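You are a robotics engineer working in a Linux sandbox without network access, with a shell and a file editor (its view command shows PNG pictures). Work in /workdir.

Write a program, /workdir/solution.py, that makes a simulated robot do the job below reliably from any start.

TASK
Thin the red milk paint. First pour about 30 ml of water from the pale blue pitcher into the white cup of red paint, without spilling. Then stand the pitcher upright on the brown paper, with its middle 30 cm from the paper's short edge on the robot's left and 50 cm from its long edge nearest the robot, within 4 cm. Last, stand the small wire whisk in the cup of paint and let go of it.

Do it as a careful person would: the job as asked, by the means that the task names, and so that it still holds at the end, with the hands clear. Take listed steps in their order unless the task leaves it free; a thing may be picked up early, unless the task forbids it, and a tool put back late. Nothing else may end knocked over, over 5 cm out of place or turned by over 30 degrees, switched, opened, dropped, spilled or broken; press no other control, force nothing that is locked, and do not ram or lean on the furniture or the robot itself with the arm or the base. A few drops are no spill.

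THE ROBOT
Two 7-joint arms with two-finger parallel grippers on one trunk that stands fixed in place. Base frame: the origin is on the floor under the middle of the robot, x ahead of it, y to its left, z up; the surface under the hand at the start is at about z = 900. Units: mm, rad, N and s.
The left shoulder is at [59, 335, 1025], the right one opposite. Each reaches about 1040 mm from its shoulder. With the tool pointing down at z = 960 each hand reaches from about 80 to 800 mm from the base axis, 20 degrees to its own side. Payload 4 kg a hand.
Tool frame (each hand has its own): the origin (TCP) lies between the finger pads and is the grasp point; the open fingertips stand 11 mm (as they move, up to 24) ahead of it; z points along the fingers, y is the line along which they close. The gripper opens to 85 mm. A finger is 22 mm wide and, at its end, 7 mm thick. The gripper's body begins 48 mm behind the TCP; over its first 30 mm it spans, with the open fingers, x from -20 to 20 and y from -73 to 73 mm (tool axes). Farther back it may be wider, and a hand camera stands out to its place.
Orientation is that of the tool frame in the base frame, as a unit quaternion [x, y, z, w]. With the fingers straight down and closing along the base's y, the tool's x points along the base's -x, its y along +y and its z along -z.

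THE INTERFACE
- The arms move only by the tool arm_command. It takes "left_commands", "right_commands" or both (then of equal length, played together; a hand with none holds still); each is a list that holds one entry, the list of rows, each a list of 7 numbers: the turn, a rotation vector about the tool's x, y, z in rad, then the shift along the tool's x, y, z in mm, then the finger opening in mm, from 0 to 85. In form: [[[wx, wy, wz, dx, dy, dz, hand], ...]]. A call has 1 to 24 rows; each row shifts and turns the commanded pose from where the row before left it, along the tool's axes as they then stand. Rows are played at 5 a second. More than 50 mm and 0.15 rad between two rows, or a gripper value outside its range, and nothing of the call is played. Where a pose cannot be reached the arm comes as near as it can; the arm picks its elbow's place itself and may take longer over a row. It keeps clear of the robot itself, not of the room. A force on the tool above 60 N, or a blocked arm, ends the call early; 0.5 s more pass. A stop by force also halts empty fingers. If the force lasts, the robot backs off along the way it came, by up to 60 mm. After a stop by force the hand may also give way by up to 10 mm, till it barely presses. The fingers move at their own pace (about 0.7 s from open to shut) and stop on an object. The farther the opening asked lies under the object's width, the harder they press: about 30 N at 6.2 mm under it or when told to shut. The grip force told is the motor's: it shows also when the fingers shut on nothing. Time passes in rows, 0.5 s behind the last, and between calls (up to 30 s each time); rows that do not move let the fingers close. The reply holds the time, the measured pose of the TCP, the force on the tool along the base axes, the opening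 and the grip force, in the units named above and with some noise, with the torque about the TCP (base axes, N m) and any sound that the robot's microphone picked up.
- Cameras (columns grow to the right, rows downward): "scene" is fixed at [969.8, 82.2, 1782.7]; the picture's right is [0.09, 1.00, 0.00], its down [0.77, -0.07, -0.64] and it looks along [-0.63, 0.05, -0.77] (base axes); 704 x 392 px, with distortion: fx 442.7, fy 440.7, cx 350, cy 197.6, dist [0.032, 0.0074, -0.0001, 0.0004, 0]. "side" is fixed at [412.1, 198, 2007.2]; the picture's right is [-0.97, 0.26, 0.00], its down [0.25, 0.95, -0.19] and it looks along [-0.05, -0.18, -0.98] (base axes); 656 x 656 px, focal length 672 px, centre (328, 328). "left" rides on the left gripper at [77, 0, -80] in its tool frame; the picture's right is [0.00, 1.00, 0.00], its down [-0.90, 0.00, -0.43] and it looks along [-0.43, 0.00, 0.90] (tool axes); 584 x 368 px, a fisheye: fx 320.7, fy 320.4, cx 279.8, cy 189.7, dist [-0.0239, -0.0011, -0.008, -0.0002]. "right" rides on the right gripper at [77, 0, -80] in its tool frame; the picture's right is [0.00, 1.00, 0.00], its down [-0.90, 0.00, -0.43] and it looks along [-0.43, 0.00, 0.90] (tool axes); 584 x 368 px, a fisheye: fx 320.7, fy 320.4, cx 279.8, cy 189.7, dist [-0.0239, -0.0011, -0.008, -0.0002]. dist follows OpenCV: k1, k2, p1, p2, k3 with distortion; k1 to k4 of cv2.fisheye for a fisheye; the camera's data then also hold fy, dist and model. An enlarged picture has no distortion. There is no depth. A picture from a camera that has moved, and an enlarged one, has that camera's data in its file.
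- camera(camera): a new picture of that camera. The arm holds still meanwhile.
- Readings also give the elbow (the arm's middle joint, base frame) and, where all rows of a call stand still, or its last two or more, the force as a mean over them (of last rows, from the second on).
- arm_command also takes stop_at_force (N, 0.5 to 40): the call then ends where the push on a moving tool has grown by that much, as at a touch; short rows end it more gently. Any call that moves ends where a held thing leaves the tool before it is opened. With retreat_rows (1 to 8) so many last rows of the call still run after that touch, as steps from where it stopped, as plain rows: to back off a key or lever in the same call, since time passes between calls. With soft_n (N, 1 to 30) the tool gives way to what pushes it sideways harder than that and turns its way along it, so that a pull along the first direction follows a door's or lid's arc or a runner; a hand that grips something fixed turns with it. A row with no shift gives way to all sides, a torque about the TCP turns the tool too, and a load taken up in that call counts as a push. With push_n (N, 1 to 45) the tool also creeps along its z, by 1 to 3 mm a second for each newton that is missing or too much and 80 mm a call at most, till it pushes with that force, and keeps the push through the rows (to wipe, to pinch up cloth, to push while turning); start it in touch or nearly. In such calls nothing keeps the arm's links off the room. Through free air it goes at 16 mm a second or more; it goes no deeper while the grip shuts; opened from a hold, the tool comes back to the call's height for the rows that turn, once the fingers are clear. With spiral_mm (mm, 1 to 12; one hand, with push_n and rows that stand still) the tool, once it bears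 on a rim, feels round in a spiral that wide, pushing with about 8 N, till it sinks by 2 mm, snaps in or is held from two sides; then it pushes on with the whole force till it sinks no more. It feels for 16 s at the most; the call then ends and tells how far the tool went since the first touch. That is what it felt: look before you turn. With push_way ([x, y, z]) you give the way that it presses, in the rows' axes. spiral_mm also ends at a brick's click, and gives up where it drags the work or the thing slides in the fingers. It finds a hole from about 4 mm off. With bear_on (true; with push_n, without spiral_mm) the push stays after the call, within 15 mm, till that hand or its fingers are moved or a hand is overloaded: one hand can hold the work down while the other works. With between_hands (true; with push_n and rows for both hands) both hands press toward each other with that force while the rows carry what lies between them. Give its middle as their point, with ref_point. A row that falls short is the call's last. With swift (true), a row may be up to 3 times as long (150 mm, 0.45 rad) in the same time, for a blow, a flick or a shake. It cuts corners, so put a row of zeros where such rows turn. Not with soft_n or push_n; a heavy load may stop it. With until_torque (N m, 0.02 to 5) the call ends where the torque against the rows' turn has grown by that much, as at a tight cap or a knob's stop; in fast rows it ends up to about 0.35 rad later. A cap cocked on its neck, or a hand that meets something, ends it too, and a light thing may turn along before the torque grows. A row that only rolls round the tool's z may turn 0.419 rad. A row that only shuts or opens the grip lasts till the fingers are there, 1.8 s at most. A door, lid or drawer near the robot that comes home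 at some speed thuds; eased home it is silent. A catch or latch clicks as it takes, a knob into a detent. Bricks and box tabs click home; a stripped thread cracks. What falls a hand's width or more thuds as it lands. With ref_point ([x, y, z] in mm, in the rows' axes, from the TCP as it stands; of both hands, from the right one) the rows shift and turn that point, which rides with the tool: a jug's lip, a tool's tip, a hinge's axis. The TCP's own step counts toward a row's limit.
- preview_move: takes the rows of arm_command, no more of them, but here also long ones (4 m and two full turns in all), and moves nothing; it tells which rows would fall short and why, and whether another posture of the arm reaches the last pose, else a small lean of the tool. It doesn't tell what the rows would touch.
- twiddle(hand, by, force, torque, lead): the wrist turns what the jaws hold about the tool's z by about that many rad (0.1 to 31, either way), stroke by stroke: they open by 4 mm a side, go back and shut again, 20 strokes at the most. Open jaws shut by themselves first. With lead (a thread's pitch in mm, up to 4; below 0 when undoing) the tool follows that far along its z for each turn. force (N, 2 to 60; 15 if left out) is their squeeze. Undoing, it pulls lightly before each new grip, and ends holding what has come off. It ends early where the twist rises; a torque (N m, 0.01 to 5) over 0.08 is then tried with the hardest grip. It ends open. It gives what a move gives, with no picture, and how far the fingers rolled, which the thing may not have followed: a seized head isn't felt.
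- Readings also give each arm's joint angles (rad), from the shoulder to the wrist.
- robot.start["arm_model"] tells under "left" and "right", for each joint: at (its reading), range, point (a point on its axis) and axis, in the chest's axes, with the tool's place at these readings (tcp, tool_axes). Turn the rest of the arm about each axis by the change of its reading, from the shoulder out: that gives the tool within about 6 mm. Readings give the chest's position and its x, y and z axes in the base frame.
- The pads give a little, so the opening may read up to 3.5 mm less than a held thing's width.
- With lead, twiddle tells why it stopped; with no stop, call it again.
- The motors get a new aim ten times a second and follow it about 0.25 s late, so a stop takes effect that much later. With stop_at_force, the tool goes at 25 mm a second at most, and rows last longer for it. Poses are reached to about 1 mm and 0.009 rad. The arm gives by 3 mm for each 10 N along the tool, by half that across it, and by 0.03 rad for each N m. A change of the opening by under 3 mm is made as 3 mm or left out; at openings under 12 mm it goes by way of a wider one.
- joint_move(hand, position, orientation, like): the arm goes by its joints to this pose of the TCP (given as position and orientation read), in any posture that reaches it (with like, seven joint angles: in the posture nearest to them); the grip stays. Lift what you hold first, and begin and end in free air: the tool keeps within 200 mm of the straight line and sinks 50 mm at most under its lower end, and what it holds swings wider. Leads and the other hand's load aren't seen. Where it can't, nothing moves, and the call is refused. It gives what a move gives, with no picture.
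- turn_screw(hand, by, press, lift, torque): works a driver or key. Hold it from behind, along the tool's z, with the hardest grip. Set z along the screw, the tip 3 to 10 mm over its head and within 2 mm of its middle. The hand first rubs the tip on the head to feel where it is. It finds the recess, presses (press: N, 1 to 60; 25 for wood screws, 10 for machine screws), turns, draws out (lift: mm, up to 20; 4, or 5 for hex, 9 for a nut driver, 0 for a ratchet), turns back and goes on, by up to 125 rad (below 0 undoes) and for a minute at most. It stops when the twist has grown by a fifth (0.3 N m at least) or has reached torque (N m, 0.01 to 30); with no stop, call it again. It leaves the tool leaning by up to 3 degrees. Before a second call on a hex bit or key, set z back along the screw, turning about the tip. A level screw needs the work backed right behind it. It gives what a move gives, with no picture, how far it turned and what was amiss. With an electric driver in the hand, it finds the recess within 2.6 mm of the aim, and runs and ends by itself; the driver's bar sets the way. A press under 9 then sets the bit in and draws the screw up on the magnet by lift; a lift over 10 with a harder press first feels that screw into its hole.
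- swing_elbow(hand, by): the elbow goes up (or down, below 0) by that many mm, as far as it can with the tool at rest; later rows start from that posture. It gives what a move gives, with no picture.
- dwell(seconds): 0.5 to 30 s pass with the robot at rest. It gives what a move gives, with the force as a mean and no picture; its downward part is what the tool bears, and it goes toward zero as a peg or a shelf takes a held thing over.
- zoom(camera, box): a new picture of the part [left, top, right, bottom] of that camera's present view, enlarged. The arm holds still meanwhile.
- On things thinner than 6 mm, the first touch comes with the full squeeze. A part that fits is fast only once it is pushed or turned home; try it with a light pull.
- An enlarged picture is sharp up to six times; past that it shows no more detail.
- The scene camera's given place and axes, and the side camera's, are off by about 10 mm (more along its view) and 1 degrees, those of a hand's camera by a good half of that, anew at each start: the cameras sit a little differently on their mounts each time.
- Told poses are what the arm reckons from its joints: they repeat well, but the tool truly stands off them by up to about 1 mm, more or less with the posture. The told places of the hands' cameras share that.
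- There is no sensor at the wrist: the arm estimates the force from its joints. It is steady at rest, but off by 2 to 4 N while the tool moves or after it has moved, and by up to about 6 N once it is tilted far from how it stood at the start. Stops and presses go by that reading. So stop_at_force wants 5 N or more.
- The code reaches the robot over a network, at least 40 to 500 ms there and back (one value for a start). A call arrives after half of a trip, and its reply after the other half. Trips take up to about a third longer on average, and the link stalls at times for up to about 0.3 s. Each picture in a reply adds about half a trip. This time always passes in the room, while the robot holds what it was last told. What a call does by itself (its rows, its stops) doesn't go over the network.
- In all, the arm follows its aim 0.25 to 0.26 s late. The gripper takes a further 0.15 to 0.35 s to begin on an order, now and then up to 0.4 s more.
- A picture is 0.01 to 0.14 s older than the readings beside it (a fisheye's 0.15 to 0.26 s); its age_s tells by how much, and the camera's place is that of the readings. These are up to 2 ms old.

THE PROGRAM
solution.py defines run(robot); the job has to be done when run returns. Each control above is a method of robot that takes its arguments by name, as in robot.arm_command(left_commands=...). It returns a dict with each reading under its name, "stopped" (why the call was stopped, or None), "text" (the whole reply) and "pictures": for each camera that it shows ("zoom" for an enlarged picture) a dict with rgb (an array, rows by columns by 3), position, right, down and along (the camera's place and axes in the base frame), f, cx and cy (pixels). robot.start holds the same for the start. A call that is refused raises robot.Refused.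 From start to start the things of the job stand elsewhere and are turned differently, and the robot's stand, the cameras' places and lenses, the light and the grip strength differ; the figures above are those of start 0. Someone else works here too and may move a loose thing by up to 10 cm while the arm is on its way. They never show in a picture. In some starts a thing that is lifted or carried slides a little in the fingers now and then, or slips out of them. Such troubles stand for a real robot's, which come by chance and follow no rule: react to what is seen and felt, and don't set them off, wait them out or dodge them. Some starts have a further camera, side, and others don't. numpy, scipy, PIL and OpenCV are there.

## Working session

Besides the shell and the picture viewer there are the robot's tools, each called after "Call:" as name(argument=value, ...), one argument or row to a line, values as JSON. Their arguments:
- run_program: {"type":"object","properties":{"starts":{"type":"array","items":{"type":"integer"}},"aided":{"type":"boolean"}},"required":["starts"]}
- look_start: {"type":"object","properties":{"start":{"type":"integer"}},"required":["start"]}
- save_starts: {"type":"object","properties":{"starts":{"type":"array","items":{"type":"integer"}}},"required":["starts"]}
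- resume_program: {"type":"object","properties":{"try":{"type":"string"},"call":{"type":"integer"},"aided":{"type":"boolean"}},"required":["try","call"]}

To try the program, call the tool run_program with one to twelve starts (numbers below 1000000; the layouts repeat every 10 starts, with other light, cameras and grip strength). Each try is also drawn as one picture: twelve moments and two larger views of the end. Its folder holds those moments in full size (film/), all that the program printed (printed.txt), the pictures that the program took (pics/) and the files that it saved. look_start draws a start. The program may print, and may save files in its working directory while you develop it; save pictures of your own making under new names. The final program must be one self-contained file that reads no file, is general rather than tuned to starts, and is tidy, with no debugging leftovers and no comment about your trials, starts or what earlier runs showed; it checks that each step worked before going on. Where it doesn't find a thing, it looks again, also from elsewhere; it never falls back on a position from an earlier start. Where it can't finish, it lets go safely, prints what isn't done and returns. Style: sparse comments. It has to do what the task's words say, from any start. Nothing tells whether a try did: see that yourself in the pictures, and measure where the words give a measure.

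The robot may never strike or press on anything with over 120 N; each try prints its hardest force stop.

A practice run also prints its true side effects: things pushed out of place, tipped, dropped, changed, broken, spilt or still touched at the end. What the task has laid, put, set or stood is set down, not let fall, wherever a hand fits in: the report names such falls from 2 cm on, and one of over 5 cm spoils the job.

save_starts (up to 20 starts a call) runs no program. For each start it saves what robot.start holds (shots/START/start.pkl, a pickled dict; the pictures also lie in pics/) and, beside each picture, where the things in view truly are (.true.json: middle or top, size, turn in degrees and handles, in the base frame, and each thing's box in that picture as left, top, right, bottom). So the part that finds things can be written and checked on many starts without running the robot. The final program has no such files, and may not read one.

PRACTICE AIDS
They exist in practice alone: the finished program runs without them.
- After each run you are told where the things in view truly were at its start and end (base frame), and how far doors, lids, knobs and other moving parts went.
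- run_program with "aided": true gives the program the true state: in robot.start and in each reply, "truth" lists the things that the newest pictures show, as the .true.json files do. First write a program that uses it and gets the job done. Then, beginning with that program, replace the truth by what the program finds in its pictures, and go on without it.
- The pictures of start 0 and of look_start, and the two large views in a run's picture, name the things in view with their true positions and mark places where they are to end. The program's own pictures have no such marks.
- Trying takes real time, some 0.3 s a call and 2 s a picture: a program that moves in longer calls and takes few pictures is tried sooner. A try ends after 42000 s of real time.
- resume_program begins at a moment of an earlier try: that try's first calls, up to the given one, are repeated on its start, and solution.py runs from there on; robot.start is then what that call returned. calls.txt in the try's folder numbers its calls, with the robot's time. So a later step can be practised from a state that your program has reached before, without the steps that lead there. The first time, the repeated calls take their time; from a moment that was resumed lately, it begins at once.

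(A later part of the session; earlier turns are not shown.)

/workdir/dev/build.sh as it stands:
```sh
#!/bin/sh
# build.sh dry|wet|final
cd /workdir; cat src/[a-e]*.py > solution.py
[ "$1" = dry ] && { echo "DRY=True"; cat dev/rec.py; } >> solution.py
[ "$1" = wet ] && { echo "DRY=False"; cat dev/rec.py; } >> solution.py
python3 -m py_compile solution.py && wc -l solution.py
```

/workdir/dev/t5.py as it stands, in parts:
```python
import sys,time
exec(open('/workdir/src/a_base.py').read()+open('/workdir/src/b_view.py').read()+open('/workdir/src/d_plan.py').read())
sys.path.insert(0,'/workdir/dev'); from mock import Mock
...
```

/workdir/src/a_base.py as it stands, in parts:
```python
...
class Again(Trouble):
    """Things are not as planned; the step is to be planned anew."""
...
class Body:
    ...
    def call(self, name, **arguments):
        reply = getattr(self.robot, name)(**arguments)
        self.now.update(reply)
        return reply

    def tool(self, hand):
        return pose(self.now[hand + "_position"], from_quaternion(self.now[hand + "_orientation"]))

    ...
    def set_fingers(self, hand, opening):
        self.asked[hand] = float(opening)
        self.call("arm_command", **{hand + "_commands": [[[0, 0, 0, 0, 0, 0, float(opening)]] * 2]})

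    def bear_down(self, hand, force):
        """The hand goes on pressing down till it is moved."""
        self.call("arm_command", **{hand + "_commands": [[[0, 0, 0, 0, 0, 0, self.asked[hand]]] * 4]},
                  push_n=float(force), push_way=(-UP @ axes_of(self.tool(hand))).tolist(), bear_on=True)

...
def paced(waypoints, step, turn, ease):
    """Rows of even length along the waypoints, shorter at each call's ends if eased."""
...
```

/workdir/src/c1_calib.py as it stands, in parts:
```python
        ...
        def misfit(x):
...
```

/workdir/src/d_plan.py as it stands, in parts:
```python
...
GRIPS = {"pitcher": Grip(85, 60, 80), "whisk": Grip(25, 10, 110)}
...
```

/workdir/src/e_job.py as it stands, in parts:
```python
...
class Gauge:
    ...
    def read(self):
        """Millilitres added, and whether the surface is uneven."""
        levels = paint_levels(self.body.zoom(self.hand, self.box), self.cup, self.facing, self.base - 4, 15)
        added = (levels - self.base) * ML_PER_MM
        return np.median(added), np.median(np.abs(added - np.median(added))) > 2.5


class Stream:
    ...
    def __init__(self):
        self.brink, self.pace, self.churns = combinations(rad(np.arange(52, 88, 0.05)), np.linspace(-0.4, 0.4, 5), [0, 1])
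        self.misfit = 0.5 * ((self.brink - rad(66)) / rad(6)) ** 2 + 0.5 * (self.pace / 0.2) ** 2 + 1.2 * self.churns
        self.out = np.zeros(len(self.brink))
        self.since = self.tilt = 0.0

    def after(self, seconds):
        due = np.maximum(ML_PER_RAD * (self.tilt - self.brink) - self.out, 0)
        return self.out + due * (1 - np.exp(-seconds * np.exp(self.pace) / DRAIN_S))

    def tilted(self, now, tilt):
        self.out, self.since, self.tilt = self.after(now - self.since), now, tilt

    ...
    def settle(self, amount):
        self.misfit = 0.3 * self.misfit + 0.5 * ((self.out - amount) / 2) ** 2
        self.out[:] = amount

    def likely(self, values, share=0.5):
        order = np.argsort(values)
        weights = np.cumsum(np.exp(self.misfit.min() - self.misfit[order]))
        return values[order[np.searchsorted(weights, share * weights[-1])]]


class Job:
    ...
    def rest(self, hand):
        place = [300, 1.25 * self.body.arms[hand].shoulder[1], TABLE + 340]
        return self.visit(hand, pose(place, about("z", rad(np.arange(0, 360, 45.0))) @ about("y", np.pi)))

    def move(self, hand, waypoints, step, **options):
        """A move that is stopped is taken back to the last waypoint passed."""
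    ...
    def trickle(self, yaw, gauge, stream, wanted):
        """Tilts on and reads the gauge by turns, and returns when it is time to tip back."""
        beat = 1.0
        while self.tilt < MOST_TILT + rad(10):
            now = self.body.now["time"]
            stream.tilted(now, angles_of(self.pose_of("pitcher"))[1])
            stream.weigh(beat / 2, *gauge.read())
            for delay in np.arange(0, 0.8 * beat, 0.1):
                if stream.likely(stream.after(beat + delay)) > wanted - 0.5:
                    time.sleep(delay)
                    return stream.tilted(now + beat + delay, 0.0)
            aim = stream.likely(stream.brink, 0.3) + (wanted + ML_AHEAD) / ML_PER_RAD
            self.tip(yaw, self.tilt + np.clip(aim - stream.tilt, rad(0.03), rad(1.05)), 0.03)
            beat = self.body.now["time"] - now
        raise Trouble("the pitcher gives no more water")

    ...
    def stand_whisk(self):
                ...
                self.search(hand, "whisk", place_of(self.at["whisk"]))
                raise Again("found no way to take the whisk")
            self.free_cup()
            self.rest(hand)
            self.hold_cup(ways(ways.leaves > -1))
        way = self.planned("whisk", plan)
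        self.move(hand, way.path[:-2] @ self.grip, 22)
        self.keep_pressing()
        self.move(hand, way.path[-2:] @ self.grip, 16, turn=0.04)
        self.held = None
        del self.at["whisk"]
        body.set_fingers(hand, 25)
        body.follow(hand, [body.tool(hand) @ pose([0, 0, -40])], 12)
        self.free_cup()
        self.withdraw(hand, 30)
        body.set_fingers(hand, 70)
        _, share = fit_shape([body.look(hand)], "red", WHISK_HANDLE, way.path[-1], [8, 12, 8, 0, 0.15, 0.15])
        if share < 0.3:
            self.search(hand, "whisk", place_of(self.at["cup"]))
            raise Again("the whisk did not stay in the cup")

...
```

Call:
run_program(
  starts=[401,412,424,439,442,454,469,471,484,499,501,512],
  aided=true,
)

```text
start 401: the program ran to its end; ended at 277 s after 208 calls; force stops 0; side effects: paint cup is still touched; picture: runs/041_start401/film.png
truly, at the start (base frame, mm): pale blue pitcher middle [510.0, 370.0, 978.0], turned 89.0 degrees; paint cup middle [502.0, -71.0, 938.0], turned -75.0 degrees; papered table top top [540.0, -300.0, 900.0], turned -90.0 degrees; mini whisk middle [316.0, 1.0, 912.0], turned -6.0 degrees; bottle cap middle [326.0, 323.0, 1030.0], turned -28.0 degrees; bonding agent bottle middle [326.0, 323.0, 967.0], turned -28.0 degrees; two-inch paint brush middle [405.0, 57.0, 907.0], turned 4.0 degrees; used measuring scoop middle [356.0, 231.0, 918.0], turned -90.0 degrees; kraft paper sheet middle [534.0, -316.0, 900.0], its own corners [[172.0, 411.0, 900.0], [165.0, -1039.0, 900.0], [887.0, -1044.0, 900.0], [888.0, 435.0, 900.0]], 100% lying open
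truly, at the end (base frame, mm): pale blue pitcher middle [510.0, 370.0, 978.0], turned 89.0 degrees; paint cup middle [507.0, -77.0, 938.0], turned -37.0 degrees; papered table top top [540.0, -300.0, 900.0], turned -90.0 degrees; mini whisk middle [316.0, 1.0, 912.0], turned -6.0 degrees; two-inch paint brush middle [406.0, 57.0, 907.0], turned 4.0 degrees; bottle cap middle [326.0, 323.0, 1030.0], turned -28.0 degrees; kraft paper sheet middle [534.0, -316.0, 900.0], its own corners [[172.0, 411.0, 900.0], [165.0, -1039.0, 900.0], [887.0, -1044.0, 900.0], [888.0, 435.0, 900.0]], 100% lying open; bonding agent bottle middle [326.0, 323.0, 967.0], turned -28.0 degrees; half-painted board middle [504.0, -424.0, 910.0], turned -21.0 degrees; white mixing cup middle [280.0, 595.0, 938.0], turned -90.0 degrees; used measuring scoop middle [356.0, 231.0, 918.0], turned -90.0 degrees

start 412: the program ran to its end; ended at 228 s after 111 calls; force stops 0; side effects: spilled 9 ml, which were soaked up; paint cup is still touched; whisk is still touched; picture: runs/041_start412/film.png
truly, at the start (base frame, mm): pale blue pitcher middle [535.0, 141.0, 978.0], turned -105.0 degrees; paint cup middle [521.0, -184.0, 938.0], turned 108.0 degrees; papered table top top [540.0, -400.0, 900.0], turned -90.0 degrees; mini whisk middle [316.0, -99.0, 912.0], turned -6.0 degrees; bottle cap middle [326.0, 223.0, 1030.0], turned -28.0 degrees; bonding agent bottle middle [326.0, 223.0, 967.0], turned -28.0 degrees; used measuring scoop middle [356.0, 131.0, 918.0], turned -90.0 degrees; two-inch paint brush middle [405.0, -43.0, 907.0], turned 4.0 degrees; kraft paper sheet middle [534.0, -416.0, 900.0], its own corners [[172.0, 311.0, 900.0], [165.0, -1139.0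, 900.0], [887.0, -1144.0, 900.0], [888.0, 335.0, 900.0]], 100% lying open
truly, at the end (base frame, mm): pale blue pitcher middle [535.0, 141.0, 978.0], turned -105.0 degrees; paint cup middle [521.0, -182.0, 938.0], turned 108.0 degrees; papered table top top [540.0, -400.0, 900.0], turned -90.0 degrees; mini whisk middle [564.0, -180.0, 1026.0], turned 179.0 degrees; two-inch paint brush middle [405.0, -43.0, 907.0], turned 4.0 degrees; kraft paper sheet middle [534.0, -416.0, 900.0], its own corners [[172.0, 311.0, 900.0], [165.0, -1139.0, 900.0], [887.0, -1144.0, 900.0], [888.0, 335.0, 900.0]], 100% lying open; half-painted board middle [504.0, -524.0, 910.0], turned -21.0 degrees; used measuring scoop middle [356.0, 131.0, 918.0], turned -90.0 degrees
truly, parts that move: kitchen scale tare button slides from 0 (shut) to 2 (open) mm: -0 at the start, -0 to -0 on the way, -0 at the end

start 424: the program ran to its end; ended at 188 s after 107 calls; force stops 0; side effects: spilled 8 ml, which were soaked up; paint cup is still touched; whisk is still touched; picture: runs/041_start424/film.png
truly, at the start (base frame, mm): pale blue pitcher middle [568.0, 288.0, 978.0], turned 160.0 degrees; paint cup middle [498.0, -144.0, 938.0], turned 154.0 degrees; papered table top top [540.0, -300.0, 900.0], turned -90.0 degrees; mini whisk middle [316.0, 1.0, 912.0], turned -6.0 degrees; white mixing cup middle [280.0, 595.0, 938.0], turned -90.0 degrees; bottle cap middle [326.0, 323.0, 1030.0], turned -28.0 degrees; kitchen scale tare button middle [238.0, 729.0, 919.0], slid to -0.0 (shut 0.0, open 2.0); powder spoon middle [475.0, 700.0, 909.0], turned -87.0 degrees; kitchen scale middle [320.0, 790.0, 909.0], turned -86.0 degrees; bonding agent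 bottle middle [326.0, 323.0, 967.0], turned -28.0 degrees; two-inch paint brush middle [405.0, 57.0, 907.0], turned 4.0 degrees; yellow mixing cup middle [580.0, 600.0, 938.0], turned -90.0 degrees; kraft paper sheet middle [534.0, -316.0, 900.0], its own corners [[172.0, 411.0, 900.0], [165.0, -1039.0, 900.0], [887.0, -1044.0, 900.0], [888.0, 435.0, 900.0]], 100% lying open; half-painted board middle [504.0, -425.0, 910.0], turned -21.0 degrees; used measuring scoop middle [356.0, 231.0, 918.0], turned -90.0 degrees; mixer switch middle [424.0, 922.0, 933.0], slid to 0.0 (shut 0.0, open 12.0)
truly, at the end (base frame, mm): pale blue pitcher middle [568.0, 287.0, 978.0], turned 160.0 degrees; paint cup middle [499.0, -144.0, 938.0], turned 154.0 degrees; papered table top top [540.0, -300.0, 900.0], turned -90.0 degrees; mini whisk middle [543.0, -136.0, 1030.0], turned -165.0 degrees; kraft paper sheet middle [534.0, -317.0, 900.0], its own corners [[171.0, 409.0, 900.0], [165.0, -1039.0, 900.0], [887.0, -1044.0, 900.0], [887.0, 435.0, 900.0]], 100% lying open; two-inch paint brush middle [405.0, 56.0, 907.0], turned 4.0 degrees; half-painted board middle [504.0, -425.0, 910.0], turned -21.0 degrees; used measuring scoop middle [355.0, 230.0, 918.0], turned -90.0 degrees
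truly, parts that move: kitchen scale tare button slides from 0 (shut) to 2 (open) mm: -0 at the start, -0 to -0 on the way, -0 at the end; mixer switch slides from 0 (shut) to 12 (open) mm: 0 at the start, 0 to 0 on the way, 0 at the end

start 439: the program ran to its end; ended at 249 s after 220 calls; force stops 0; side effects: spilled 9 ml, which were soaked up; paint cup is still touched; picture: runs/041_start439/film.png
truly, at the start (base frame, mm): pale blue pitcher middle [562.0, 248.0, 978.0], turned -61.0 degrees; paint cup middle [524.0, -175.0, 938.0], turned -102.0 degrees; papered table top top [540.0, -400.0, 900.0], turned -90.0 degrees; mini whisk middle [316.0, -99.0, 912.0], turned -6.0 degrees; white mixing cup middle [280.0, 495.0, 938.0], turned -90.0 degrees; kitchen scale tare button middle [238.0, 629.0, 919.0], slid to -0.0 (shut 0.0, open 2.0); kitchen scale middle [320.0, 690.0, 909.0], turned -86.0 degrees; powder spoon middle [475.0, 600.0, 909.0], turned -87.0 degrees; two-inch paint brush middle [405.0, -43.0, 907.0], turned 4.0 degrees; yellow mixing cup middle [580.0, 500.0, 938.0], turned -90.0 degrees; bottle cap middle [326.0, 223.0, 1030.0], turned -28.0 degrees; mixer switch middle [424.0, 822.0, 933.0], slid to 0.0 (shut 0.0, open 12.0); cordless paint mixer middle [423.0, 822.0, 915.0], turned -90.0 degrees; powder tub middle [590.0, 710.0, 943.0], turned -55.0 degrees; bonding agent bottle middle [326.0, 223.0, 967.0], turned -28.0 degrees; used measuring scoop middle [356.0, 131.0, 918.0], turned -90.0 degrees
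truly, at the end (base frame, mm): pale blue pitcher middle [562.0, 248.0, 978.0], turned -61.0 degrees; paint cup middle [519.0, -174.0, 938.0], turned -100.0 degrees; papered table top top [540.0, -400.0, 900.0], turned -90.0 degrees; mini whisk middle [542.0, -173.0, 959.0], turned -177.0 degrees; two-inch paint brush middle [405.0, -43.0, 907.0], turned 4.0 degrees; kraft paper sheet middle [534.0, -416.0, 900.0], its own corners [[172.0, 311.0, 900.0], [165.0, -1139.0, 900.0], [887.0, -1144.0, 900.0], [888.0, 335.0, 900.0]], 100% lying open; half-painted board middle [504.0, -524.0, 910.0], turned -21.0 degrees; used measuring scoop middle [356.0, 131.0, 918.0], turned -90.0 degrees; bottle cap middle [326.0, 222.0, 1030.0], turned -28.0 degrees; bonding agent bottle middle [326.0, 222.0, 967.0], turned -28.0 degrees
truly, parts that move: kitchen scale tare button slides from 0 (shut) to 2 (open) mm: -0 at the start, -0 to -0 on the way, -0 at the end; mixer switch slides from 0 (shut) to 12 (open) mm: 0 at the start, 0 to 0 on the way, 0 at the end

start 442: the program ran to its end; ended at 267 s after 204 calls; force stops 0; side effects: spilled 6 ml, which were soaked up; paint cup is still touched; picture: runs/041_start442/film.png
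truly, at the start (base frame, mm): pale blue pitcher middle [535.0, 141.0, 978.0], turned -105.0 degrees; paint cup middle [521.0, -184.0, 938.0], turned 108.0 degrees; papered table top top [540.0, -400.0, 900.0], turned -90.0 degrees; mini whisk middle [316.0, -99.0, 912.0], turned -6.0 degrees; bottle cap middle [326.0, 223.0, 1030.0], turned -28.0 degrees; bonding agent bottle middle [326.0, 223.0, 967.0], turned -28.0 degrees; used measuring scoop middle [356.0, 131.0, 918.0], turned -90.0 degrees; two-inch paint brush middle [405.0, -43.0, 907.0], turned 4.0 degrees
truly, at the end (base frame, mm): pale blue pitcher middle [535.0, 141.0, 978.0], turned -105.0 degrees; paint cup middle [521.0, -193.0, 938.0], turned 162.0 degrees; papered table top top [540.0, -400.0, 900.0], turned -90.0 degrees; mini whisk middle [316.0, -99.0, 912.0], turned -6.0 degrees; two-inch paint brush middle [405.0, -43.0, 907.0], turned 4.0 degrees; kraft paper sheet middle [534.0, -416.0, 900.0], its own corners [[172.0, 311.0, 900.0], [165.0, -1139.0, 900.0], [887.0, -1144.0, 900.0], [888.0, 335.0, 900.0]], 100% lying open; bottle cap middle [326.0, 223.0, 1030.0], turned -28.0 degrees; white mixing cup middle [280.0, 495.0, 938.0], turned -90.0 degrees; half-painted board middle [504.0, -525.0, 910.0], turned -21.0 degrees; bonding agent bottle middle [326.0, 223.0, 967.0], turned -28.0 degrees; used measuring scoop middle [356.0, 131.0, 918.0], turned -90.0 degrees; powder spoon middle [475.0, 600.0, 909.0], turned -87.0 degrees; yellow mixing cup middle [580.0, 500.0, 938.0], turned -90.0 degrees; kitchen scale middle [320.0, 690.0, 909.0], turned -86.0 degrees
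truly, parts that move: kitchen scale tare button slides from 0 (shut) to 2 (open) mm: -0 at the start, -0 to -0 on the way, -0 at the end

start 454: the program ran to its end; ended at 240 s after 107 calls; force stops 0; side effects: spilled 9 ml, which were soaked up; paint cup is still touched; whisk is still touched; picture: runs/041_start454/film.png
truly, at the start (base frame, mm): pale blue pitcher middle [568.0, 288.0, 978.0], turned 160.0 degrees; paint cup middle [498.0, -144.0, 938.0], turned 154.0 degrees; papered table top top [540.0, -300.0, 900.0], turned -90.0 degrees; mini whisk middle [316.0, 1.0, 912.0], turned -6.0 degrees; bottle cap middle [326.0, 323.0, 1030.0], turned -28.0 degrees; bonding agent bottle middle [326.0, 323.0, 967.0], turned -28.0 degrees; used measuring scoop middle [356.0, 231.0, 918.0], turned -90.0 degrees; two-inch paint brush middle [405.0, 57.0, 907.0], turned 4.0 degrees; kraft paper sheet middle [534.0, -316.0, 900.0], its own corners [[172.0, 411.0, 900.0], [165.0, -1039.0, 900.0], [887.0, -1044.0, 900.0], [888.0, 435.0, 900.0]], 100% lying open; half-painted board middle [504.0, -425.0, 910.0], turned -21.0 degrees
truly, at the end (base frame, mm): pale blue pitcher middle [568.0, 288.0, 978.0], turned 160.0 degrees; paint cup middle [499.0, -144.0, 938.0], turned 154.0 degrees; papered table top top [540.0, -300.0, 900.0], turned -90.0 degrees; mini whisk middle [543.0, -129.0, 1029.0], turned -165.0 degrees; kraft paper sheet middle [534.0, -316.0, 900.0], its own corners [[172.0, 411.0, 900.0], [165.0, -1039.0, 900.0], [887.0, -1044.0, 900.0], [888.0, 435.0, 900.0]], 100% lying open; two-inch paint brush middle [405.0, 57.0, 907.0], turned 4.0 degrees; half-painted board middle [504.0, -425.0, 910.0], turned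 -21.0 degrees; used measuring scoop middle [356.0, 231.0, 918.0], turned -90.0 degrees

start 469: the program ran to its end; ended at 185 s after 110 calls; force stops 0; side effects: spilled 8 ml, which were soaked up; paint cup is still touched; whisk is still touched; picture: runs/041_start469/film.png
truly, at the start (base frame, mm): pale blue pitcher middle [562.0, 248.0, 978.0], turned -61.0 degrees; paint cup middle [524.0, -175.0, 938.0], turned -102.0 degrees; papered table top top [540.0, -400.0, 900.0], turned -90.0 degrees; mini whisk middle [316.0, -99.0, 912.0], turned -6.0 degrees; bottle cap middle [326.0, 223.0, 1030.0], turned -28.0 degrees; bonding agent bottle middle [326.0, 223.0, 967.0], turned -28.0 degrees; used measuring scoop middle [356.0, 131.0, 918.0], turned -90.0 degrees; two-inch paint brush middle [405.0, -43.0, 907.0], turned 4.0 degrees; kraft paper sheet middle [534.0, -416.0, 900.0], its own corners [[172.0, 311.0, 900.0], [165.0, -1139.0, 900.0], [887.0, -1144.0, 900.0], [888.0, 335.0, 900.0]], 100% lying open
truly, at the end (base frame, mm): pale blue pitcher middle [562.0, 248.0, 978.0], turned -61.0 degrees; paint cup middle [523.0, -175.0, 938.0], turned -102.0 degrees; papered table top top [540.0, -400.0, 900.0], turned -90.0 degrees; mini whisk middle [567.0, -171.0, 1024.0], turned 179.0 degrees; two-inch paint brush middle [405.0, -43.0, 907.0], turned 4.0 degrees; kraft paper sheet middle [534.0, -416.0, 900.0], its own corners [[172.0, 311.0, 900.0], [165.0, -1139.0, 900.0], [887.0, -1144.0, 900.0], [888.0, 335.0, 900.0]], 100% lying open; half-painted board middle [504.0, -525.0, 910.0], turned -21.0 degrees; used measuring scoop middle [356.0, 131.0, 918.0], turned -90.0 degrees
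truly, parts that move: kitchen scale tare button slides from 0 (shut) to 2 (open) mm: -0 at the start, -0 to -0 on the way, -0 at the end

start 471: the program ran to its end; ended at 296 s after 221 calls; force stops 0; side effects: spilled 10 ml, which were soaked up; paint cup is still touched; picture: runs/041_start471/film.png
truly, at the start (base frame, mm): pale blue pitcher middle [510.0, 370.0, 978.0], turned 89.0 degrees; paint cup middle [502.0, -71.0, 938.0], turned -75.0 degrees; papered table top top [540.0, -300.0, 900.0], turned -90.0 degrees; mini whisk middle [316.0, 1.0, 912.0], turned -6.0 degrees; white mixing cup middle [280.0, 595.0, 938.0], turned -90.0 degrees; kitchen scale tare button middle [238.0, 729.0, 919.0], slid to -0.0 (shut 0.0, open 2.0); two-inch paint brush middle [405.0, 57.0, 907.0], turned 4.0 degrees; bottle cap middle [326.0, 323.0, 1030.0], turned -28.0 degrees; kitchen scale middle [320.0, 790.0, 909.0], turned -86.0 degrees; powder spoon middle [475.0, 700.0, 909.0], turned -87.0 degrees; bonding agent bottle middle [326.0, 323.0, 967.0], turned -28.0 degrees; yellow mixing cup middle [580.0, 600.0, 938.0], turned -90.0 degrees; kraft paper sheet middle [534.0, -316.0, 900.0], its own corners [[172.0, 411.0, 900.0], [165.0, -1039.0, 900.0], [887.0, -1044.0, 900.0], [888.0, 435.0, 900.0]], 100% lying open; used measuring scoop middle [356.0, 231.0, 918.0], turned -90.0 degrees; mixer switch middle [424.0, 922.0, 933.0], slid to 0.0 (shut 0.0, open 12.0); cordless paint mixer middle [423.0, 922.0, 915.0], turned -90.0 degrees
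truly, at the end (base frame, mm): pale blue pitcher middle [510.0, 370.0, 978.0], turned 89.0 degrees; paint cup middle [505.0, -70.0, 938.0], turned -78.0 degrees; papered table top top [540.0, -300.0, 900.0], turned -90.0 degrees; mini whisk middle [520.0, -51.0, 959.0], turned -131.0 degrees; two-inch paint brush middle [405.0, 57.0, 907.0], turned 4.0 degrees; kraft paper sheet middle [534.0, -316.0, 900.0], its own corners [[172.0, 411.0, 900.0], [165.0, -1039.0, 900.0], [887.0, -1044.0, 900.0], [888.0, 435.0, 900.0]], 100% lying open; half-painted board middle [504.0, -425.0, 910.0], turned -21.0 degrees; used measuring scoop middle [356.0, 231.0, 918.0], turned -90.0 degrees; bottle cap middle [326.0, 323.0, 1030.0], turned -28.0 degrees; bonding agent bottle middle [326.0, 323.0, 967.0], turned -28.0 degrees
truly, parts that move: kitchen scale tare button slides from 0 (shut) to 2 (open) mm: -0 at the start, -0 to -0 on the way, -0 at the end; mixer switch slides from 0 (shut) to 12 (open) mm: 0 at the start, 0 to 0 on the way, 0 at the end

start 484: the program ran to its end; ended at 224 s after 215 calls; force stops 0; side effects: spilled 6 ml, which were soaked up; paint cup was pushed out of place; paint cup is still touched; picture: runs/041_start484/film.png
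truly, at the start (base frame, mm): pale blue pitcher middle [568.0, 288.0, 978.0], turned 160.0 degrees; paint cup middle [498.0, -144.0, 938.0], turned 154.0 degrees; papered table top top [540.0, -300.0, 900.0], turned -90.0 degrees; mini whisk middle [316.0, 1.0, 912.0], turned -6.0 degrees; white mixing cup middle [280.0, 595.0, 938.0], turned -90.0 degrees; bottle cap middle [326.0, 323.0, 1030.0], turned -28.0 degrees; kitchen scale tare button middle [238.0, 729.0, 919.0], slid to -0.0 (shut 0.0, open 2.0); powder spoon middle [475.0, 700.0, 909.0], turned -87.0 degrees; kitchen scale middle [320.0, 790.0, 909.0], turned -86.0 degrees; bonding agent bottle middle [326.0, 323.0, 967.0], turned -28.0 degrees; two-inch paint brush middle [405.0, 57.0, 907.0], turned 4.0 degrees; yellow mixing cup middle [580.0, 600.0, 938.0], turned -90.0 degrees; kraft paper sheet middle [534.0, -316.0, 900.0], its own corners [[172.0, 411.0, 900.0], [165.0, -1039.0, 900.0], [887.0, -1044.0, 900.0], [888.0, 435.0, 900.0]], 100% lying open; half-painted board middle [504.0, -424.0, 910.0], turned -21.0 degrees; used measuring scoop middle [356.0, 231.0, 918.0], turned -90.0 degrees; mixer switch middle [424.0, 922.0, 933.0], slid to 0.0 (shut 0.0, open 12.0)
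truly, at the end (base frame, mm): pale blue pitcher middle [568.0, 288.0, 978.0], turned 160.0 degrees; paint cup middle [514.0, -162.0, 938.0], turned 59.0 degrees; papered table top top [540.0, -300.0, 900.0], turned -90.0 degrees; mini whisk middle [316.0, 1.0, 912.0], turned -6.0 degrees; kraft paper sheet middle [534.0, -316.0, 900.0], its own corners [[172.0, 411.0, 900.0], [165.0, -1039.0, 900.0], [887.0, -1044.0, 900.0], [888.0, 435.0, 900.0]], 100% lying open; bottle cap middle [325.0, 323.0, 1030.0], turned -28.0 degrees; half-painted board middle [504.0, -424.0, 910.0], turned -21.0 degrees; two-inch paint brush middle [405.0, 57.0, 907.0], turned 4.0 degrees; bonding agent bottle middle [326.0, 323.0, 967.0], turned -28.0 degrees; white mixing cup middle [280.0, 595.0, 938.0], turned -90.0 degrees; used measuring scoop middle [356.0, 231.0, 918.0], turned -90.0 degrees
truly, parts that move: kitchen scale tare button slides from 0 (shut) to 2 (open) mm: -0 at the start, -0 to -0 on the way, -0 at the end; mixer switch slides from 0 (shut) to 12 (open) mm: 0 at the start, 0 to 0 on the way, 0 at the end

start 499: the program ran to its end; ended at 191 s after 110 calls; force stops 0; side effects: spilled 8 ml, which were soaked up; paint cup is still touched; whisk is still touched; picture: runs/041_start499/film.png
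truly, at the start (base frame, mm): pale blue pitcher middle [562.0, 248.0, 978.0], turned -61.0 degrees; paint cup middle [524.0, -175.0, 938.0], turned -102.0 degrees; papered table top top [540.0, -400.0, 900.0], turned -90.0 degrees; mini whisk middle [316.0, -99.0, 912.0], turned -6.0 degrees; bottle cap middle [326.0, 223.0, 1030.0], turned -28.0 degrees; bonding agent bottle middle [326.0, 223.0, 967.0], turned -28.0 degrees; used measuring scoop middle [356.0, 131.0, 918.0], turned -90.0 degrees; two-inch paint brush middle [405.0, -43.0, 907.0], turned 4.0 degrees; kraft paper sheet middle [534.0, -416.0, 900.0], its own corners [[172.0, 311.0, 900.0], [165.0, -1139.0, 900.0], [887.0, -1144.0, 900.0], [888.0, 335.0, 900.0]], 100% lying open
truly, at the end (base frame, mm): pale blue pitcher middle [562.0, 248.0, 978.0], turned -61.0 degrees; paint cup middle [524.0, -175.0, 938.0], turned -102.0 degrees; papered table top top [540.0, -400.0, 900.0], turned -90.0 degrees; mini whisk middle [567.0, -170.0, 1023.0], turned 180.0 degrees; two-inch paint brush middle [405.0, -43.0, 907.0], turned 4.0 degrees; kraft paper sheet middle [534.0, -416.0, 900.0], its own corners [[172.0, 311.0, 900.0], [165.0, -1139.0, 900.0], [887.0, -1144.0, 900.0], [888.0, 335.0, 900.0]], 100% lying open; half-painted board middle [504.0, -525.0, 910.0], turned -21.0 degrees; used measuring scoop middle [356.0, 131.0, 918.0], turned -90.0 degrees
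truly, parts that move: kitchen scale tare button slides from 0 (shut) to 2 (open) mm: -0 at the start, -0 to -0 on the way, -0 at the end

start 501: the program ran to its end; ended at 185 s after 108 calls; force stops 0; side effects: spilled 8 ml, which were soaked up; paint cup is still touched; whisk is still touched; picture: runs/041_start501/film.png
truly, at the start (base frame, mm): pale blue pitcher middle [510.0, 370.0, 978.0], turned 89.0 degrees; paint cup middle [502.0, -71.0, 938.0], turned -75.0 degrees; papered table top top [540.0, -300.0, 900.0], turned -90.0 degrees; mini whisk middle [316.0, 1.0, 912.0], turned -6.0 degrees; bottle cap middle [326.0, 323.0, 1030.0], turned -28.0 degrees; bonding agent bottle middle [326.0, 323.0, 967.0], turned -28.0 degrees; used measuring scoop middle [356.0, 231.0, 918.0], turned -90.0 degrees; two-inch paint brush middle [405.0, 57.0, 907.0], turned 4.0 degrees; kraft paper sheet middle [534.0, -316.0, 900.0], its own corners [[172.0, 411.0, 900.0], [165.0, -1039.0, 900.0], [887.0, -1044.0, 900.0], [888.0, 435.0, 900.0]], 100% lying open; half-painted board middle [504.0, -425.0, 910.0], turned -21.0 degrees
truly, at the end (base frame, mm): pale blue pitcher middle [509.0, 369.0, 978.0], turned 89.0 degrees; paint cup middle [503.0, -70.0, 938.0], turned -75.0 degrees; mini whisk middle [527.0, -30.0, 1029.0], turned -120.0 degrees; two-inch paint brush middle [405.0, 57.0, 907.0], turned 4.0 degrees; kraft paper sheet middle [534.0, -316.0, 900.0], its own corners [[172.0, 410.0, 900.0], [165.0, -1039.0, 900.0], [887.0, -1044.0, 900.0], [888.0, 435.0, 900.0]], 100% lying open; used measuring scoop middle [356.0, 231.0, 918.0], turned -90.0 degrees; half-painted board middle [504.0, -425.0, 910.0], turned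 -21.0 degrees; bottle cap middle [325.0, 322.0, 1030.0], turned -28.0 degrees; bonding agent bottle middle [325.0, 322.0, 967.0], turned -28.0 degrees

start 512: the program ran to its end; ended at 240 s after 217 calls; force stops 0; side effects: spilled 10 ml, which were soaked up; paint cup is still touched; picture: runs/041_start512/film.png
truly, at the start (base frame, mm): pale blue pitcher middle [535.0, 141.0, 978.0], turned -105.0 degrees; paint cup middle [521.0, -184.0, 938.0], turned 108.0 degrees; papered table top top [540.0, -400.0, 900.0], turned -90.0 degrees; mini whisk middle [316.0, -99.0, 912.0], turned -6.0 degrees; white mixing cup middle [280.0, 495.0, 938.0], turned -90.0 degrees; kitchen scale tare button middle [238.0, 629.0, 919.0], slid to -0.0 (shut 0.0, open 2.0); powder spoon middle [475.0, 600.0, 909.0], turned -87.0 degrees; kitchen scale middle [320.0, 690.0, 909.0], turned -86.0 degrees; bottle cap middle [326.0, 223.0, 1030.0], turned -28.0 degrees; yellow mixing cup middle [580.0, 500.0, 938.0], turned -90.0 degrees; two-inch paint brush middle [405.0, -43.0, 907.0], turned 4.0 degrees; mixer switch middle [424.0, 822.0, 933.0], slid to 0.0 (shut 0.0, open 12.0); bonding agent bottle middle [326.0, 223.0, 967.0], turned -28.0 degrees; powder tub middle [590.0, 710.0, 943.0], turned -55.0 degrees; cordless paint mixer middle [423.0, 822.0, 915.0], turned -90.0 degrees; used measuring scoop middle [356.0, 131.0, 918.0], turned -90.0 degrees
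truly, at the end (base frame, mm): pale blue pitcher middle [535.0, 141.0, 978.0], turned -105.0 degrees; paint cup middle [516.0, -178.0, 938.0], turned 102.0 degrees; papered table top top [540.0, -400.0, 900.0], turned -90.0 degrees; mini whisk middle [540.0, -179.0, 959.0], turned 180.0 degrees; two-inch paint brush middle [405.0, -43.0, 907.0], turned 4.0 degrees; kraft paper sheet middle [534.0, -416.0, 900.0], its own corners [[172.0, 311.0, 900.0], [165.0, -1139.0, 900.0], [887.0, -1144.0, 900.0], [888.0, 335.0, 900.0]], 100% lying open; half-painted board middle [504.0, -524.0, 910.0], turned -21.0 degrees; used measuring scoop middle [356.0, 131.0, 918.0], turned -90.0 degrees; bottle cap middle [326.0, 223.0, 1030.0], turned -28.0 degrees
truly, parts that move: kitchen scale tare button slides from 0 (shut) to 2 (open) mm: -0 at the start, -0 to -0 on the way, -0 at the end; mixer switch slides from 0 (shut) to 12 (open) mm: 0 at the start, 0 to 0 on the way, 0 at the end
```

```bash
cd /workdir && for n in 401 442 484 412 454 499 424 469 501 439 471 512; do echo "$n: $(grep -h ' X ' runs/041_start$n/out.txt | sed 's/.* X //; s/(\[//; s/\],//; s/\.0,/,/g; s/\.0 / /g; s/, 0)//' | tr '\n' '|' | cut -c1-330)"; done
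```

```text
401: mode 0 0 502, -71 -75|97 37 -13.8 502, -73 -35|15 32 -20.1 504, -74 -36|55 27 -25 505, -74 -37|14 26 -25 506, -75 -37|12 27 -17.6 506, -75 -37|12 26 -21.3 507, -76 -36|14 30 -22.2 507, -77 -37|23 26 -17.8 507, -77 -37|
442: mode 0 0.5 521, -184 108, 1)|138 42 -23.1 520, -188 161|31 64 -19.2 520, -189 160|14 28 -22 520, -191 158|26 32 27.9 521, -192 158|61 27 -15.6 522, -192 159|60 27 77.7 521, -193 163|13 27 77.7 522, -193 162|12 31 77.7 522, -193 161|
484: mode 0 -0.2 498, -143 154, 1)|57 35 -12.2 501, -147 152|84 33 -20.1 503, -147 150|24 28 -19.9 504, -148 151|25 25 -18.8 504, -147 151|39 28 77.7 505, -152 156|11 22 77.7 506, -153 155|122 29 66.4 513, -160 59|46 23 73.5 514, -162 59|
412: mode 1 0 520, -183 108|48 52 -4.3|51 39 -1.2|37 39 -1.6|42 54 -3.5|50 51 -3.5|49 47 -3.7|34 51 -3.7|43 38 -1.6|
454: mode 1 0 499, -144 154|54 41 -0.9|35 50 -4.4|40 38 -3.2|37 37 -3.9|38 45 -7.8|37 35 -5.3|40 38 -6.0|42 50 -2.8|
499: mode 1 0 524, -175 -102|65 50 -4.6|37 51 -5.0|52 51 -6.4|54 42 -5.0|40 39 -3.5|48 48 -8.2|33 50 -7.6|38 50 -8.5|
424: mode 2 0 498, -143 154|45 39 -6.9|36 35 -7.8|36 34 -8.5|33 37 -9.4|36 36 -10.8|35 34 -11.0|33 35 -11.4|23 31 -10.8|
469: mode 2 0 524, -175 -102|44 47 -5.1|39 34 -5.3|34 33 -7.1|34 33 -6.9|34 35 -7.8|36 36 -7.8|33 33 -8.2|33 33 -8.7|
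501: mode 2 0 502, -71 -75|45 41 -5.1|34 34 -5.1|34 34 -6.4|33 36 -6.4|36 34 -7.1|35 34 -8.3|35 33 -7.5|20 32 -7.1|
439: mode 3 0 524, -175 -102|in -5.7|34 99 -8.3 524, -175 -102|144 118 -14.2 521, -176 -101|28 101 -16 521, -175 -101|18 87 -16.5 519, -175 -100|17 71 -14.7 519, -175 -100|9 77 -14.7 519, -175 -100|25 107 -12.6 518, -175 -100|16 76 -11 518, -174 -100|
471: mode 3 0 502, -70 -75|in -6.0|21 125 -1.8 503, -70 -75|20 129 -4.4 502, -69 -76|20 131 -6.6 503, -69 -77|23 93 -6.4 504, -69 -77|18 86 -6.4 504, -69 -77|11 121 -7.8 504, -69 -77|23 116 -11 504, -69 -78|19 110 -16.3 504, -69 -78|
512: mode 3 0 521, -185 108|in -6.6|20 114 -11.7 521, -185 108|17 131 7.8 522, -186 106|21 93 10.1 520, -182 106|29 105 16.9 520, -181 106|26 77 8 521, -180 105|110 146 15.4 517, -179 102|17 100 9.1 515, -178 103|14 105 17 516, -178 101|
```

```bash
cd /workdir && cat > dev/t65.py <<'E'
import glob,re,numpy as np,os
for d in sorted(glob.glob('/workdir/runs/03[4-68]*')+glob.glob('/workdir/runs/040*')):
    g=re.findall(r'([\d.]+) gauge tilt ([\d.]+) ml (-?[\d.]+)(~?).*real (\d+)',open(d+'/out.txt').read())
    if len(g)<6: continue
    a=np.array([[float(x[0]),float(x[1]),float(x[2]),float(x[4])] for x in g]); P=[];cur=[]
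    for p,q in zip(a,a[1:]):
        dt=q[0]-p[0]
        if dt>20 or q[1]<p[1]-3:
            if cur: P.append(cur+['(%.0f)'%(q[3]-p[3])] if dt<20 else cur)
            cur=[]
        elif dt>.5: cur.append('%.0f'%((q[3]-p[3])/dt/10))
    print(os.path.basename(d)[9:],' | '.join(''.join(c[-9:]) for c in P))
E
python3 dev/t65.py
```

```text
120 
121 
122 
123 
124 
125 
126 
127 
128 
129 
130 55576543(87)
131 33336776(151)
132 44445976(132)
134 34633333(104)
135 57564343(107)
136 55333322(92)
137 33333443(92)
138 234677(164)
139 5877533(105)
200 44455455(60) | 234455(57) | 224545(59) | 124544(55) | 224444(55) | 224444(62)
201 34555554(91) | 23554(119) | 12444(88) | 12444(90) | 12444(80)
202 55555454(65) | 235554(60) | 24555(57) | 235555(59) | 2444554(64) | 235444(61)
208 55555555(81) | 45555(76) | 23555(77) | 22455(74) | 15455(76) | 12554(57)
211 43688989(133) | 12578(136) | 22454(70) | 12444(72) | 12544(69) | 12444(60)
212 54655545(65) | 23555(68) | 225555(70) | 235555(67) | 124554(66) | 224555(62)
214 55545554(82) | 22444(79) | 12544(73) | 23544(70) | 12545(79) | 22454(67)
218 55555555(67) | 135555(67) | 22555(62) | 24555(59) | 125545(59) | 124444(62)
221 54475555(79) | 1255(85) | 12554(74) | 12455(79) | 12445(67) | 134444(68)
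222 74564555(86) | 3355(76) | 234555(79) | 12555(71) | 1244555(73) | 125454(72)
228 45555555(110) | 12555(113) | 13555(102) | 12555(102) | 12545(99) | 13333(53)
229 43468988(177) | 12545(96) | 55455(102) | 43545(84) | 2233(59) | 13322(47)
141 33666566(121) | 23(101)
142 33333333(78)
143 22224655(148)
144 22233333(96)
145 33333333(96)
146 22333556(204) | 2222(72) | 122(70)
147 33665665(148)
148 23333333(87)
150 443899910(205) | 344(121)
151 448899109(248)
152 44454545(170)
153 45489898(247)
154 54445455(136)
155 35544544(131)
156 44445444(128) | 243(110)
157 95545544(103)
158 53447544(108)
159 43565555(193)
```

```bash
cd /workdir && cat dev/t50.py; grep -h -E "stream|gauge" runs/040_start15[169]/out.txt | awk '/gauge/{g=$4"/"$6} /stream/{printf "%s:%s ", g, $8} ' | fold -w 200
```

```text
import sys
exec(open('/workdir/dev/off.py').read()); SRC=open('/workdir/src/e_job.py').read()
for a in sys.argv[1:]:
    x,y=a.split('=>'); assert x in SRC,x; SRC=SRC.replace(x,y)
exec(SRC)
rng=np.random.default_rng(1)
class Sim:
    def __init__(s,rtt,churn):
        s.rtt=rtt; s.now={'time':0.}; s.t=0; s.th=s.cmd=38.; s.ths=rng.uniform(60,71); s.V=0; s.H=[(-9,0)]; s.wake=None; s.early=rng.uniform(-.2,.8); s.rate=0; s.last=0; s.n=0; s.pours=0
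        s.K=rng.uniform(16,23); s.p,s.E1=[(1,16),(1.45,26),(2.3,36)][rng.integers(3)]; s.E1*=np.exp(rng.normal()*.12); s.surge=rng.uniform(.1,.3); s.noise=6 if churn else rng.choice([1,1.5,2.5]); s.off=rng.uniform(2.5,5.5)+(churn==1)*rng.uniform(3,11)-(churn==2)*6; s.early+=(churn==2)*rng.uniform(2,6); s.churn=churn; s.dips=rng.random()<.3; s.jit=0; s.Q=[]; s.maxq=0
    def run(s,T):
        for _ in range(int(T/.02+.5)):
            s.t+=.02; s.cmd+=s.rate*.02; s.Q.append(s.cmd+s.jit); new=s.Q[max(-13,-len(s.Q))]; w=(new-s.th)/.02; s.th=new
            E=max(s.K*(s.th+s.surge*np.clip(w,-20,8)-s.ths)-s.V,0); q=min((E/s.E1)**s.p*5,E/.02,40); s.V+=q*.02; s.H.append((s.t,s.V))
            if q>.3: s.last=s.t
            if s.wake is None and s.th>s.ths-s.early: s.wake=s.t
            if w<-3 and s.churn and s.wake and rng.random()<.1: s.churn=0; s.noise=2; s.off=4
    def half(s): s.run(s.rtt*.5*(1+rng.exponential(.25))+(.3*rng.random() if rng.random()<.03 else 0))
    def tip(s,to,speed):
        s.half(); n=max(1,int(np.ceil(abs(rad(to-s.cmd))/speed+1e-9))); s.rate=(to-s.cmd)/(n*.2); s.pours+=to<s.cmd-5; s.run(n*.2); s.jit=rng.normal()*.15; s.rate=0; s.cmd=to; s.run(.5); s.now['time']=s.t; s.meas=s.th+rng.normal()*.05; s.half()
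    def wait(s,T): s.half(); s.run(T); s.now['time']=s.t; s.half()
    def zoom(s,*a):
        s.n+=1; s.half(); v=np.interp(s.t-.1,*zip(*s.H))
        s.rough=False
        if s.wake is None: v+=rng.normal()*.4-10*(s.dips and s.th>s.ths-8 and rng.random()<.2); s.rough=rng.random()<.02
        elif s.t-s.last>2.5 and s.th<s.ths-5: v+=rng.normal()*(1+s.noise/8)
        else: v+=-s.off-rng.uniform(0,7)*(s.t-s.wake<1.2)*(s.churn==0)+rng.standard_t(4)*s.noise*.8*(.4 if s.churn==2 else 1); s.rough=rng.random()<(.65 if s.churn else .08)
        s.half(); s.half(); s.run(.06); return v+s.rough*np.linspace(-10,10,11)
paint_levels=lambda v,*a:v/ML_PER_MM
def ginit(g,body,*a): g.body=body; g.hand=g.box=g.cup=g.facing=None; g.base=np.zeros(11)
Gauge.__init__=ginit
def tip(j,yaw,tilt,speed): j.tilt=tilt; j.body.tip(np.degrees(tilt),speed)
Job.tip=tip; Job.move=lambda *a,**k:None; Job.pose_of=lambda j,n:pose(R=about('y',rad(j.body.meas)))
class time:
    sleep=lambda d:J[0].body.run(d)
J=[0]
def case(a):
    global rng
    rtt,churn=a; R=[]; rng=np.random.default_rng(1)
    for k in range(150):
        j=J[0]=Job.__new__(Job); j.body=Sim(rtt,churn); j.poured=0; j.held='pitcher'; j.at={'cup':np.eye(4)}; j.grip=np.eye(4); j.worker=j.holder=0; j.hold=Ways(bearing=0); j.meter(0.); R.append((j.body.V,j.body.last-j.body.wake,j.body.n,j.body.pours-1))
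    R=np.array(R); return '%s %s %s out25-35 %.2f out20-40 %.2f awake %.1f pics %.0f pours %.2f'%(rtt,churn,np.percentile(R[:,0],[0,5,50,95,100]).round(1),(abs(R[:,0]-30)>6).mean(),(abs(R[:,0]-30)>10).mean(),R[:,1].mean(),R[:,2].mean(),R[:,3].mean())
import multiprocessing as mp
with mp.Pool(2) as P: print('\n'.join(P.map(case,[(r,c) for c in (0,1,2) for r in (.06,.15,.3,.5)])))
56.6/-0.4:0 58.0/0.7:0 59.1/0.4:0 60.0/0.4:0 61.2/0.7:0 62.4/0.7:0 63.0/-9.2~:1 64.4/3.5~:1 65.1/-2.5~:1 65.5/7.5~:1 65.5/24.5~:1 65.5/22.7:1 57.2/0.0:0 58.1/0.7:0 59.3/-0.4:0 60.5/-0.4:0 61.2/0.0:0 6
2.4/-0.7:0 63.6/-0.4:0 64.3/-8.9~:1 65.2/-3.9~:1 66.8/5.3~:1 66.6/6.4~:1 66.6/14.2~:1 66.0/13.5:0 67.0/17.0:0 67.6/22.0:0 56.8/0.0:0 57.8/0.4:0 58.8/0.4:0 60.0/0.4:0 61.2/0.4:0 62.1/0.4:0 63.0/-0.7:0 
64.2/-3.5:0 65.4/-2.1:0 66.2/1.8:0 67.4/10.6~:0 67.4/14.2:0 
```

```bash
cd /workdir && python3 - <<'E'
p='src/e_job.py'; s=open(p).read()
def rep(a,b):
    global s
    assert s.count(a)==1,a
    s=s.replace(a,b)
rep('''        self.since = self.tilt = 0.0
''','''        self.since = self.tilt = 0.0
        self.pauses = 0
''')
rep('''        self.misfit = 0.3 * self.misfit + 0.5 * ((self.out - amount) / 2) ** 2
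        self.out[:] = amount
''','''        either_way = self.misfit.reshape(-1, 2).min(1).repeat(2)
        self.misfit = 0.3 * either_way + 1.2 * self.churns + 0.5 * ((self.out - amount) / 2) ** 2
        self.out[:] = amount
        self.pauses += 1
''')
rep('''        """Tilts on and reads the gauge by turns, and returns when it is time to tip back."""''','''        """Tilts on and reads the gauge by turns; returns when enough is on its way, or to let churning paint come to rest."""''')
rep('''            for delay in np.arange(0, 0.8 * beat, 0.1):
''','''            if stream.likely(stream.churns) and stream.pauses < 2 and stream.likely(stream.after(beat)) < wanted / 2:
                return stream.tilted(now + beat, 0.0)
            for delay in np.arange(0, 0.8 * beat, 0.1):
''')
rep('''        self.move(hand, way.path[-2:] @ self.grip, 16, turn=0.04)
        self.held = None
        del self.at["whisk"]
        body.set_fingers(hand, 25)
''','''        if body.let_go_at(hand, way.path[-2:] @ self.grip, GRIPS["whisk"].open):
            self.move(hand, way.path[-3] @ self.grip, 8)
            raise Again("the whisk did not go in")
        self.held = None
        del self.at["whisk"]
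''')
open(p,'w').write(s)
p='src/a_base.py'; s=open(p).read()
rep('''    def bear_down(self''','''    def let_go_at(self, hand, waypoints, opening):
        """A short move that opens the fingers as it ends; tells why it stopped early, or None."""
        start = self.tool(hand)
        rows = self.rows(hand, start, paced(np.concatenate([start[None], waypoints]), 16, 0.04, False))
        stopped = self.call("arm_command", **{hand + "_commands": [rows + [[0, 0, 0, 0, 0, 0, float(opening)]]]})["stopped"]
        if not stopped:
            self.asked[hand] = float(opening)
        return stopped

    def bear_down(self''')
open(p,'w').write(s)
E
time python3 dev/t50.py; echo; python3 dev/t50.py "stream.pauses < 2=>stream.pauses < 0"
```

```text
0.06 0 [25.1 26.5 29.5 33.  36.5] out25-35 0.01 out20-40 0.00 awake 6.5 pics 17 pours 1.15
0.15 0 [24.5 26.2 29.9 34.1 37. ] out25-35 0.01 out20-40 0.00 awake 7.2 pics 17 pours 1.13
0.3 0 [24.9 26.7 30.8 36.9 42.4] out25-35 0.07 out20-40 0.03 awake 8.6 pics 16 pours 1.19
0.5 0 [25.3 26.8 31.2 38.2 48.3] out25-35 0.08 out20-40 0.03 awake 10.1 pics 15 pours 1.10
0.06 1 [25.3 26.4 29.3 36.  45.7] out25-35 0.05 out20-40 0.02 awake 11.9 pics 22 pours 1.93
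0.15 1 [24.5 25.9 30.1 36.4 45.1] out25-35 0.05 out20-40 0.02 awake 13.0 pics 20 pours 1.86
0.3 1 [25.1 27.4 30.9 41.5 46.9] out25-35 0.13 out20-40 0.06 awake 15.6 pics 19 pours 1.85
0.5 1 [25.3 27.  31.4 41.9 54.7] out25-35 0.19 out20-40 0.08 awake 19.0 pics 19 pours 1.86
0.06 2 [24.8 26.6 29.4 32.6 40.3] out25-35 0.01 out20-40 0.01 awake 16.6 pics 22 pours 1.89
0.15 2 [25.9 27.1 29.7 34.  38. ] out25-35 0.02 out20-40 0.00 awake 19.9 pics 22 pours 1.93
0.3 2 [23.1 26.6 30.2 34.4 40.9] out25-35 0.04 out20-40 0.01 awake 23.3 pics 20 pours 1.87
0.5 2 [24.9 26.9 31.  37.4 39.9] out25-35 0.10 out20-40 0.00 awake 28.7 pics 19 pours 1.83

0.06 0 [24.9 26.8 29.7 34.2 35.8] out25-35 0.00 out20-40 0.00 awake 6.1 pics 17 pours 1.04
0.15 0 [25.5 26.6 30.  35.4 37.5] out25-35 0.03 out20-40 0.00 awake 6.6 pics 16 pours 1.04
0.3 0 [24.5 26.1 30.7 34.9 38.3] out25-35 0.03 out20-40 0.00 awake 8.0 pics 15 pours 1.05
0.5 0 [24.  26.3 31.2 38.5 47.5] out25-35 0.17 out20-40 0.03 awake 9.4 pics 15 pours 1.03
0.06 1 [25.1 26.7 30.5 40.2 48.1] out25-35 0.14 out20-40 0.05 awake 7.6 pics 18 pours 1.18
0.15 1 [24.1 25.4 31.2 39.3 52.7] out25-35 0.16 out20-40 0.04 awake 8.4 pics 17 pours 1.18
0.3 1 [25.  26.5 32.3 43.  58.2] out25-35 0.21 out20-40 0.10 awake 9.6 pics 16 pours 1.15
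0.5 1 [24.  25.7 32.1 46.1 54.1] out25-35 0.25 out20-40 0.15 awake 12.6 pics 17 pours 1.20
0.06 2 [24.  26.5 29.1 32.7 37. ] out25-35 0.01 out20-40 0.00 awake 16.7 pics 22 pours 1.67
0.15 2 [23.9 26.9 29.8 32.7 35.5] out25-35 0.01 out20-40 0.00 awake 18.6 pics 21 pours 1.69
0.3 2 [24.5 26.4 30.  34.  41.2] out25-35 0.03 out20-40 0.01 awake 24.5 pics 20 pours 1.85
0.5 2 [25.  26.5 30.9 36.1 42.5] out25-35 0.05 out20-40 0.01 awake 29.1 pics 19 pours 1.76
real	0m56.763s
user	1m36.804s
sys	0m0.079s
```

```bash
cd /workdir && sh dev/build.sh wet
```

```text
1730 solution.py
```

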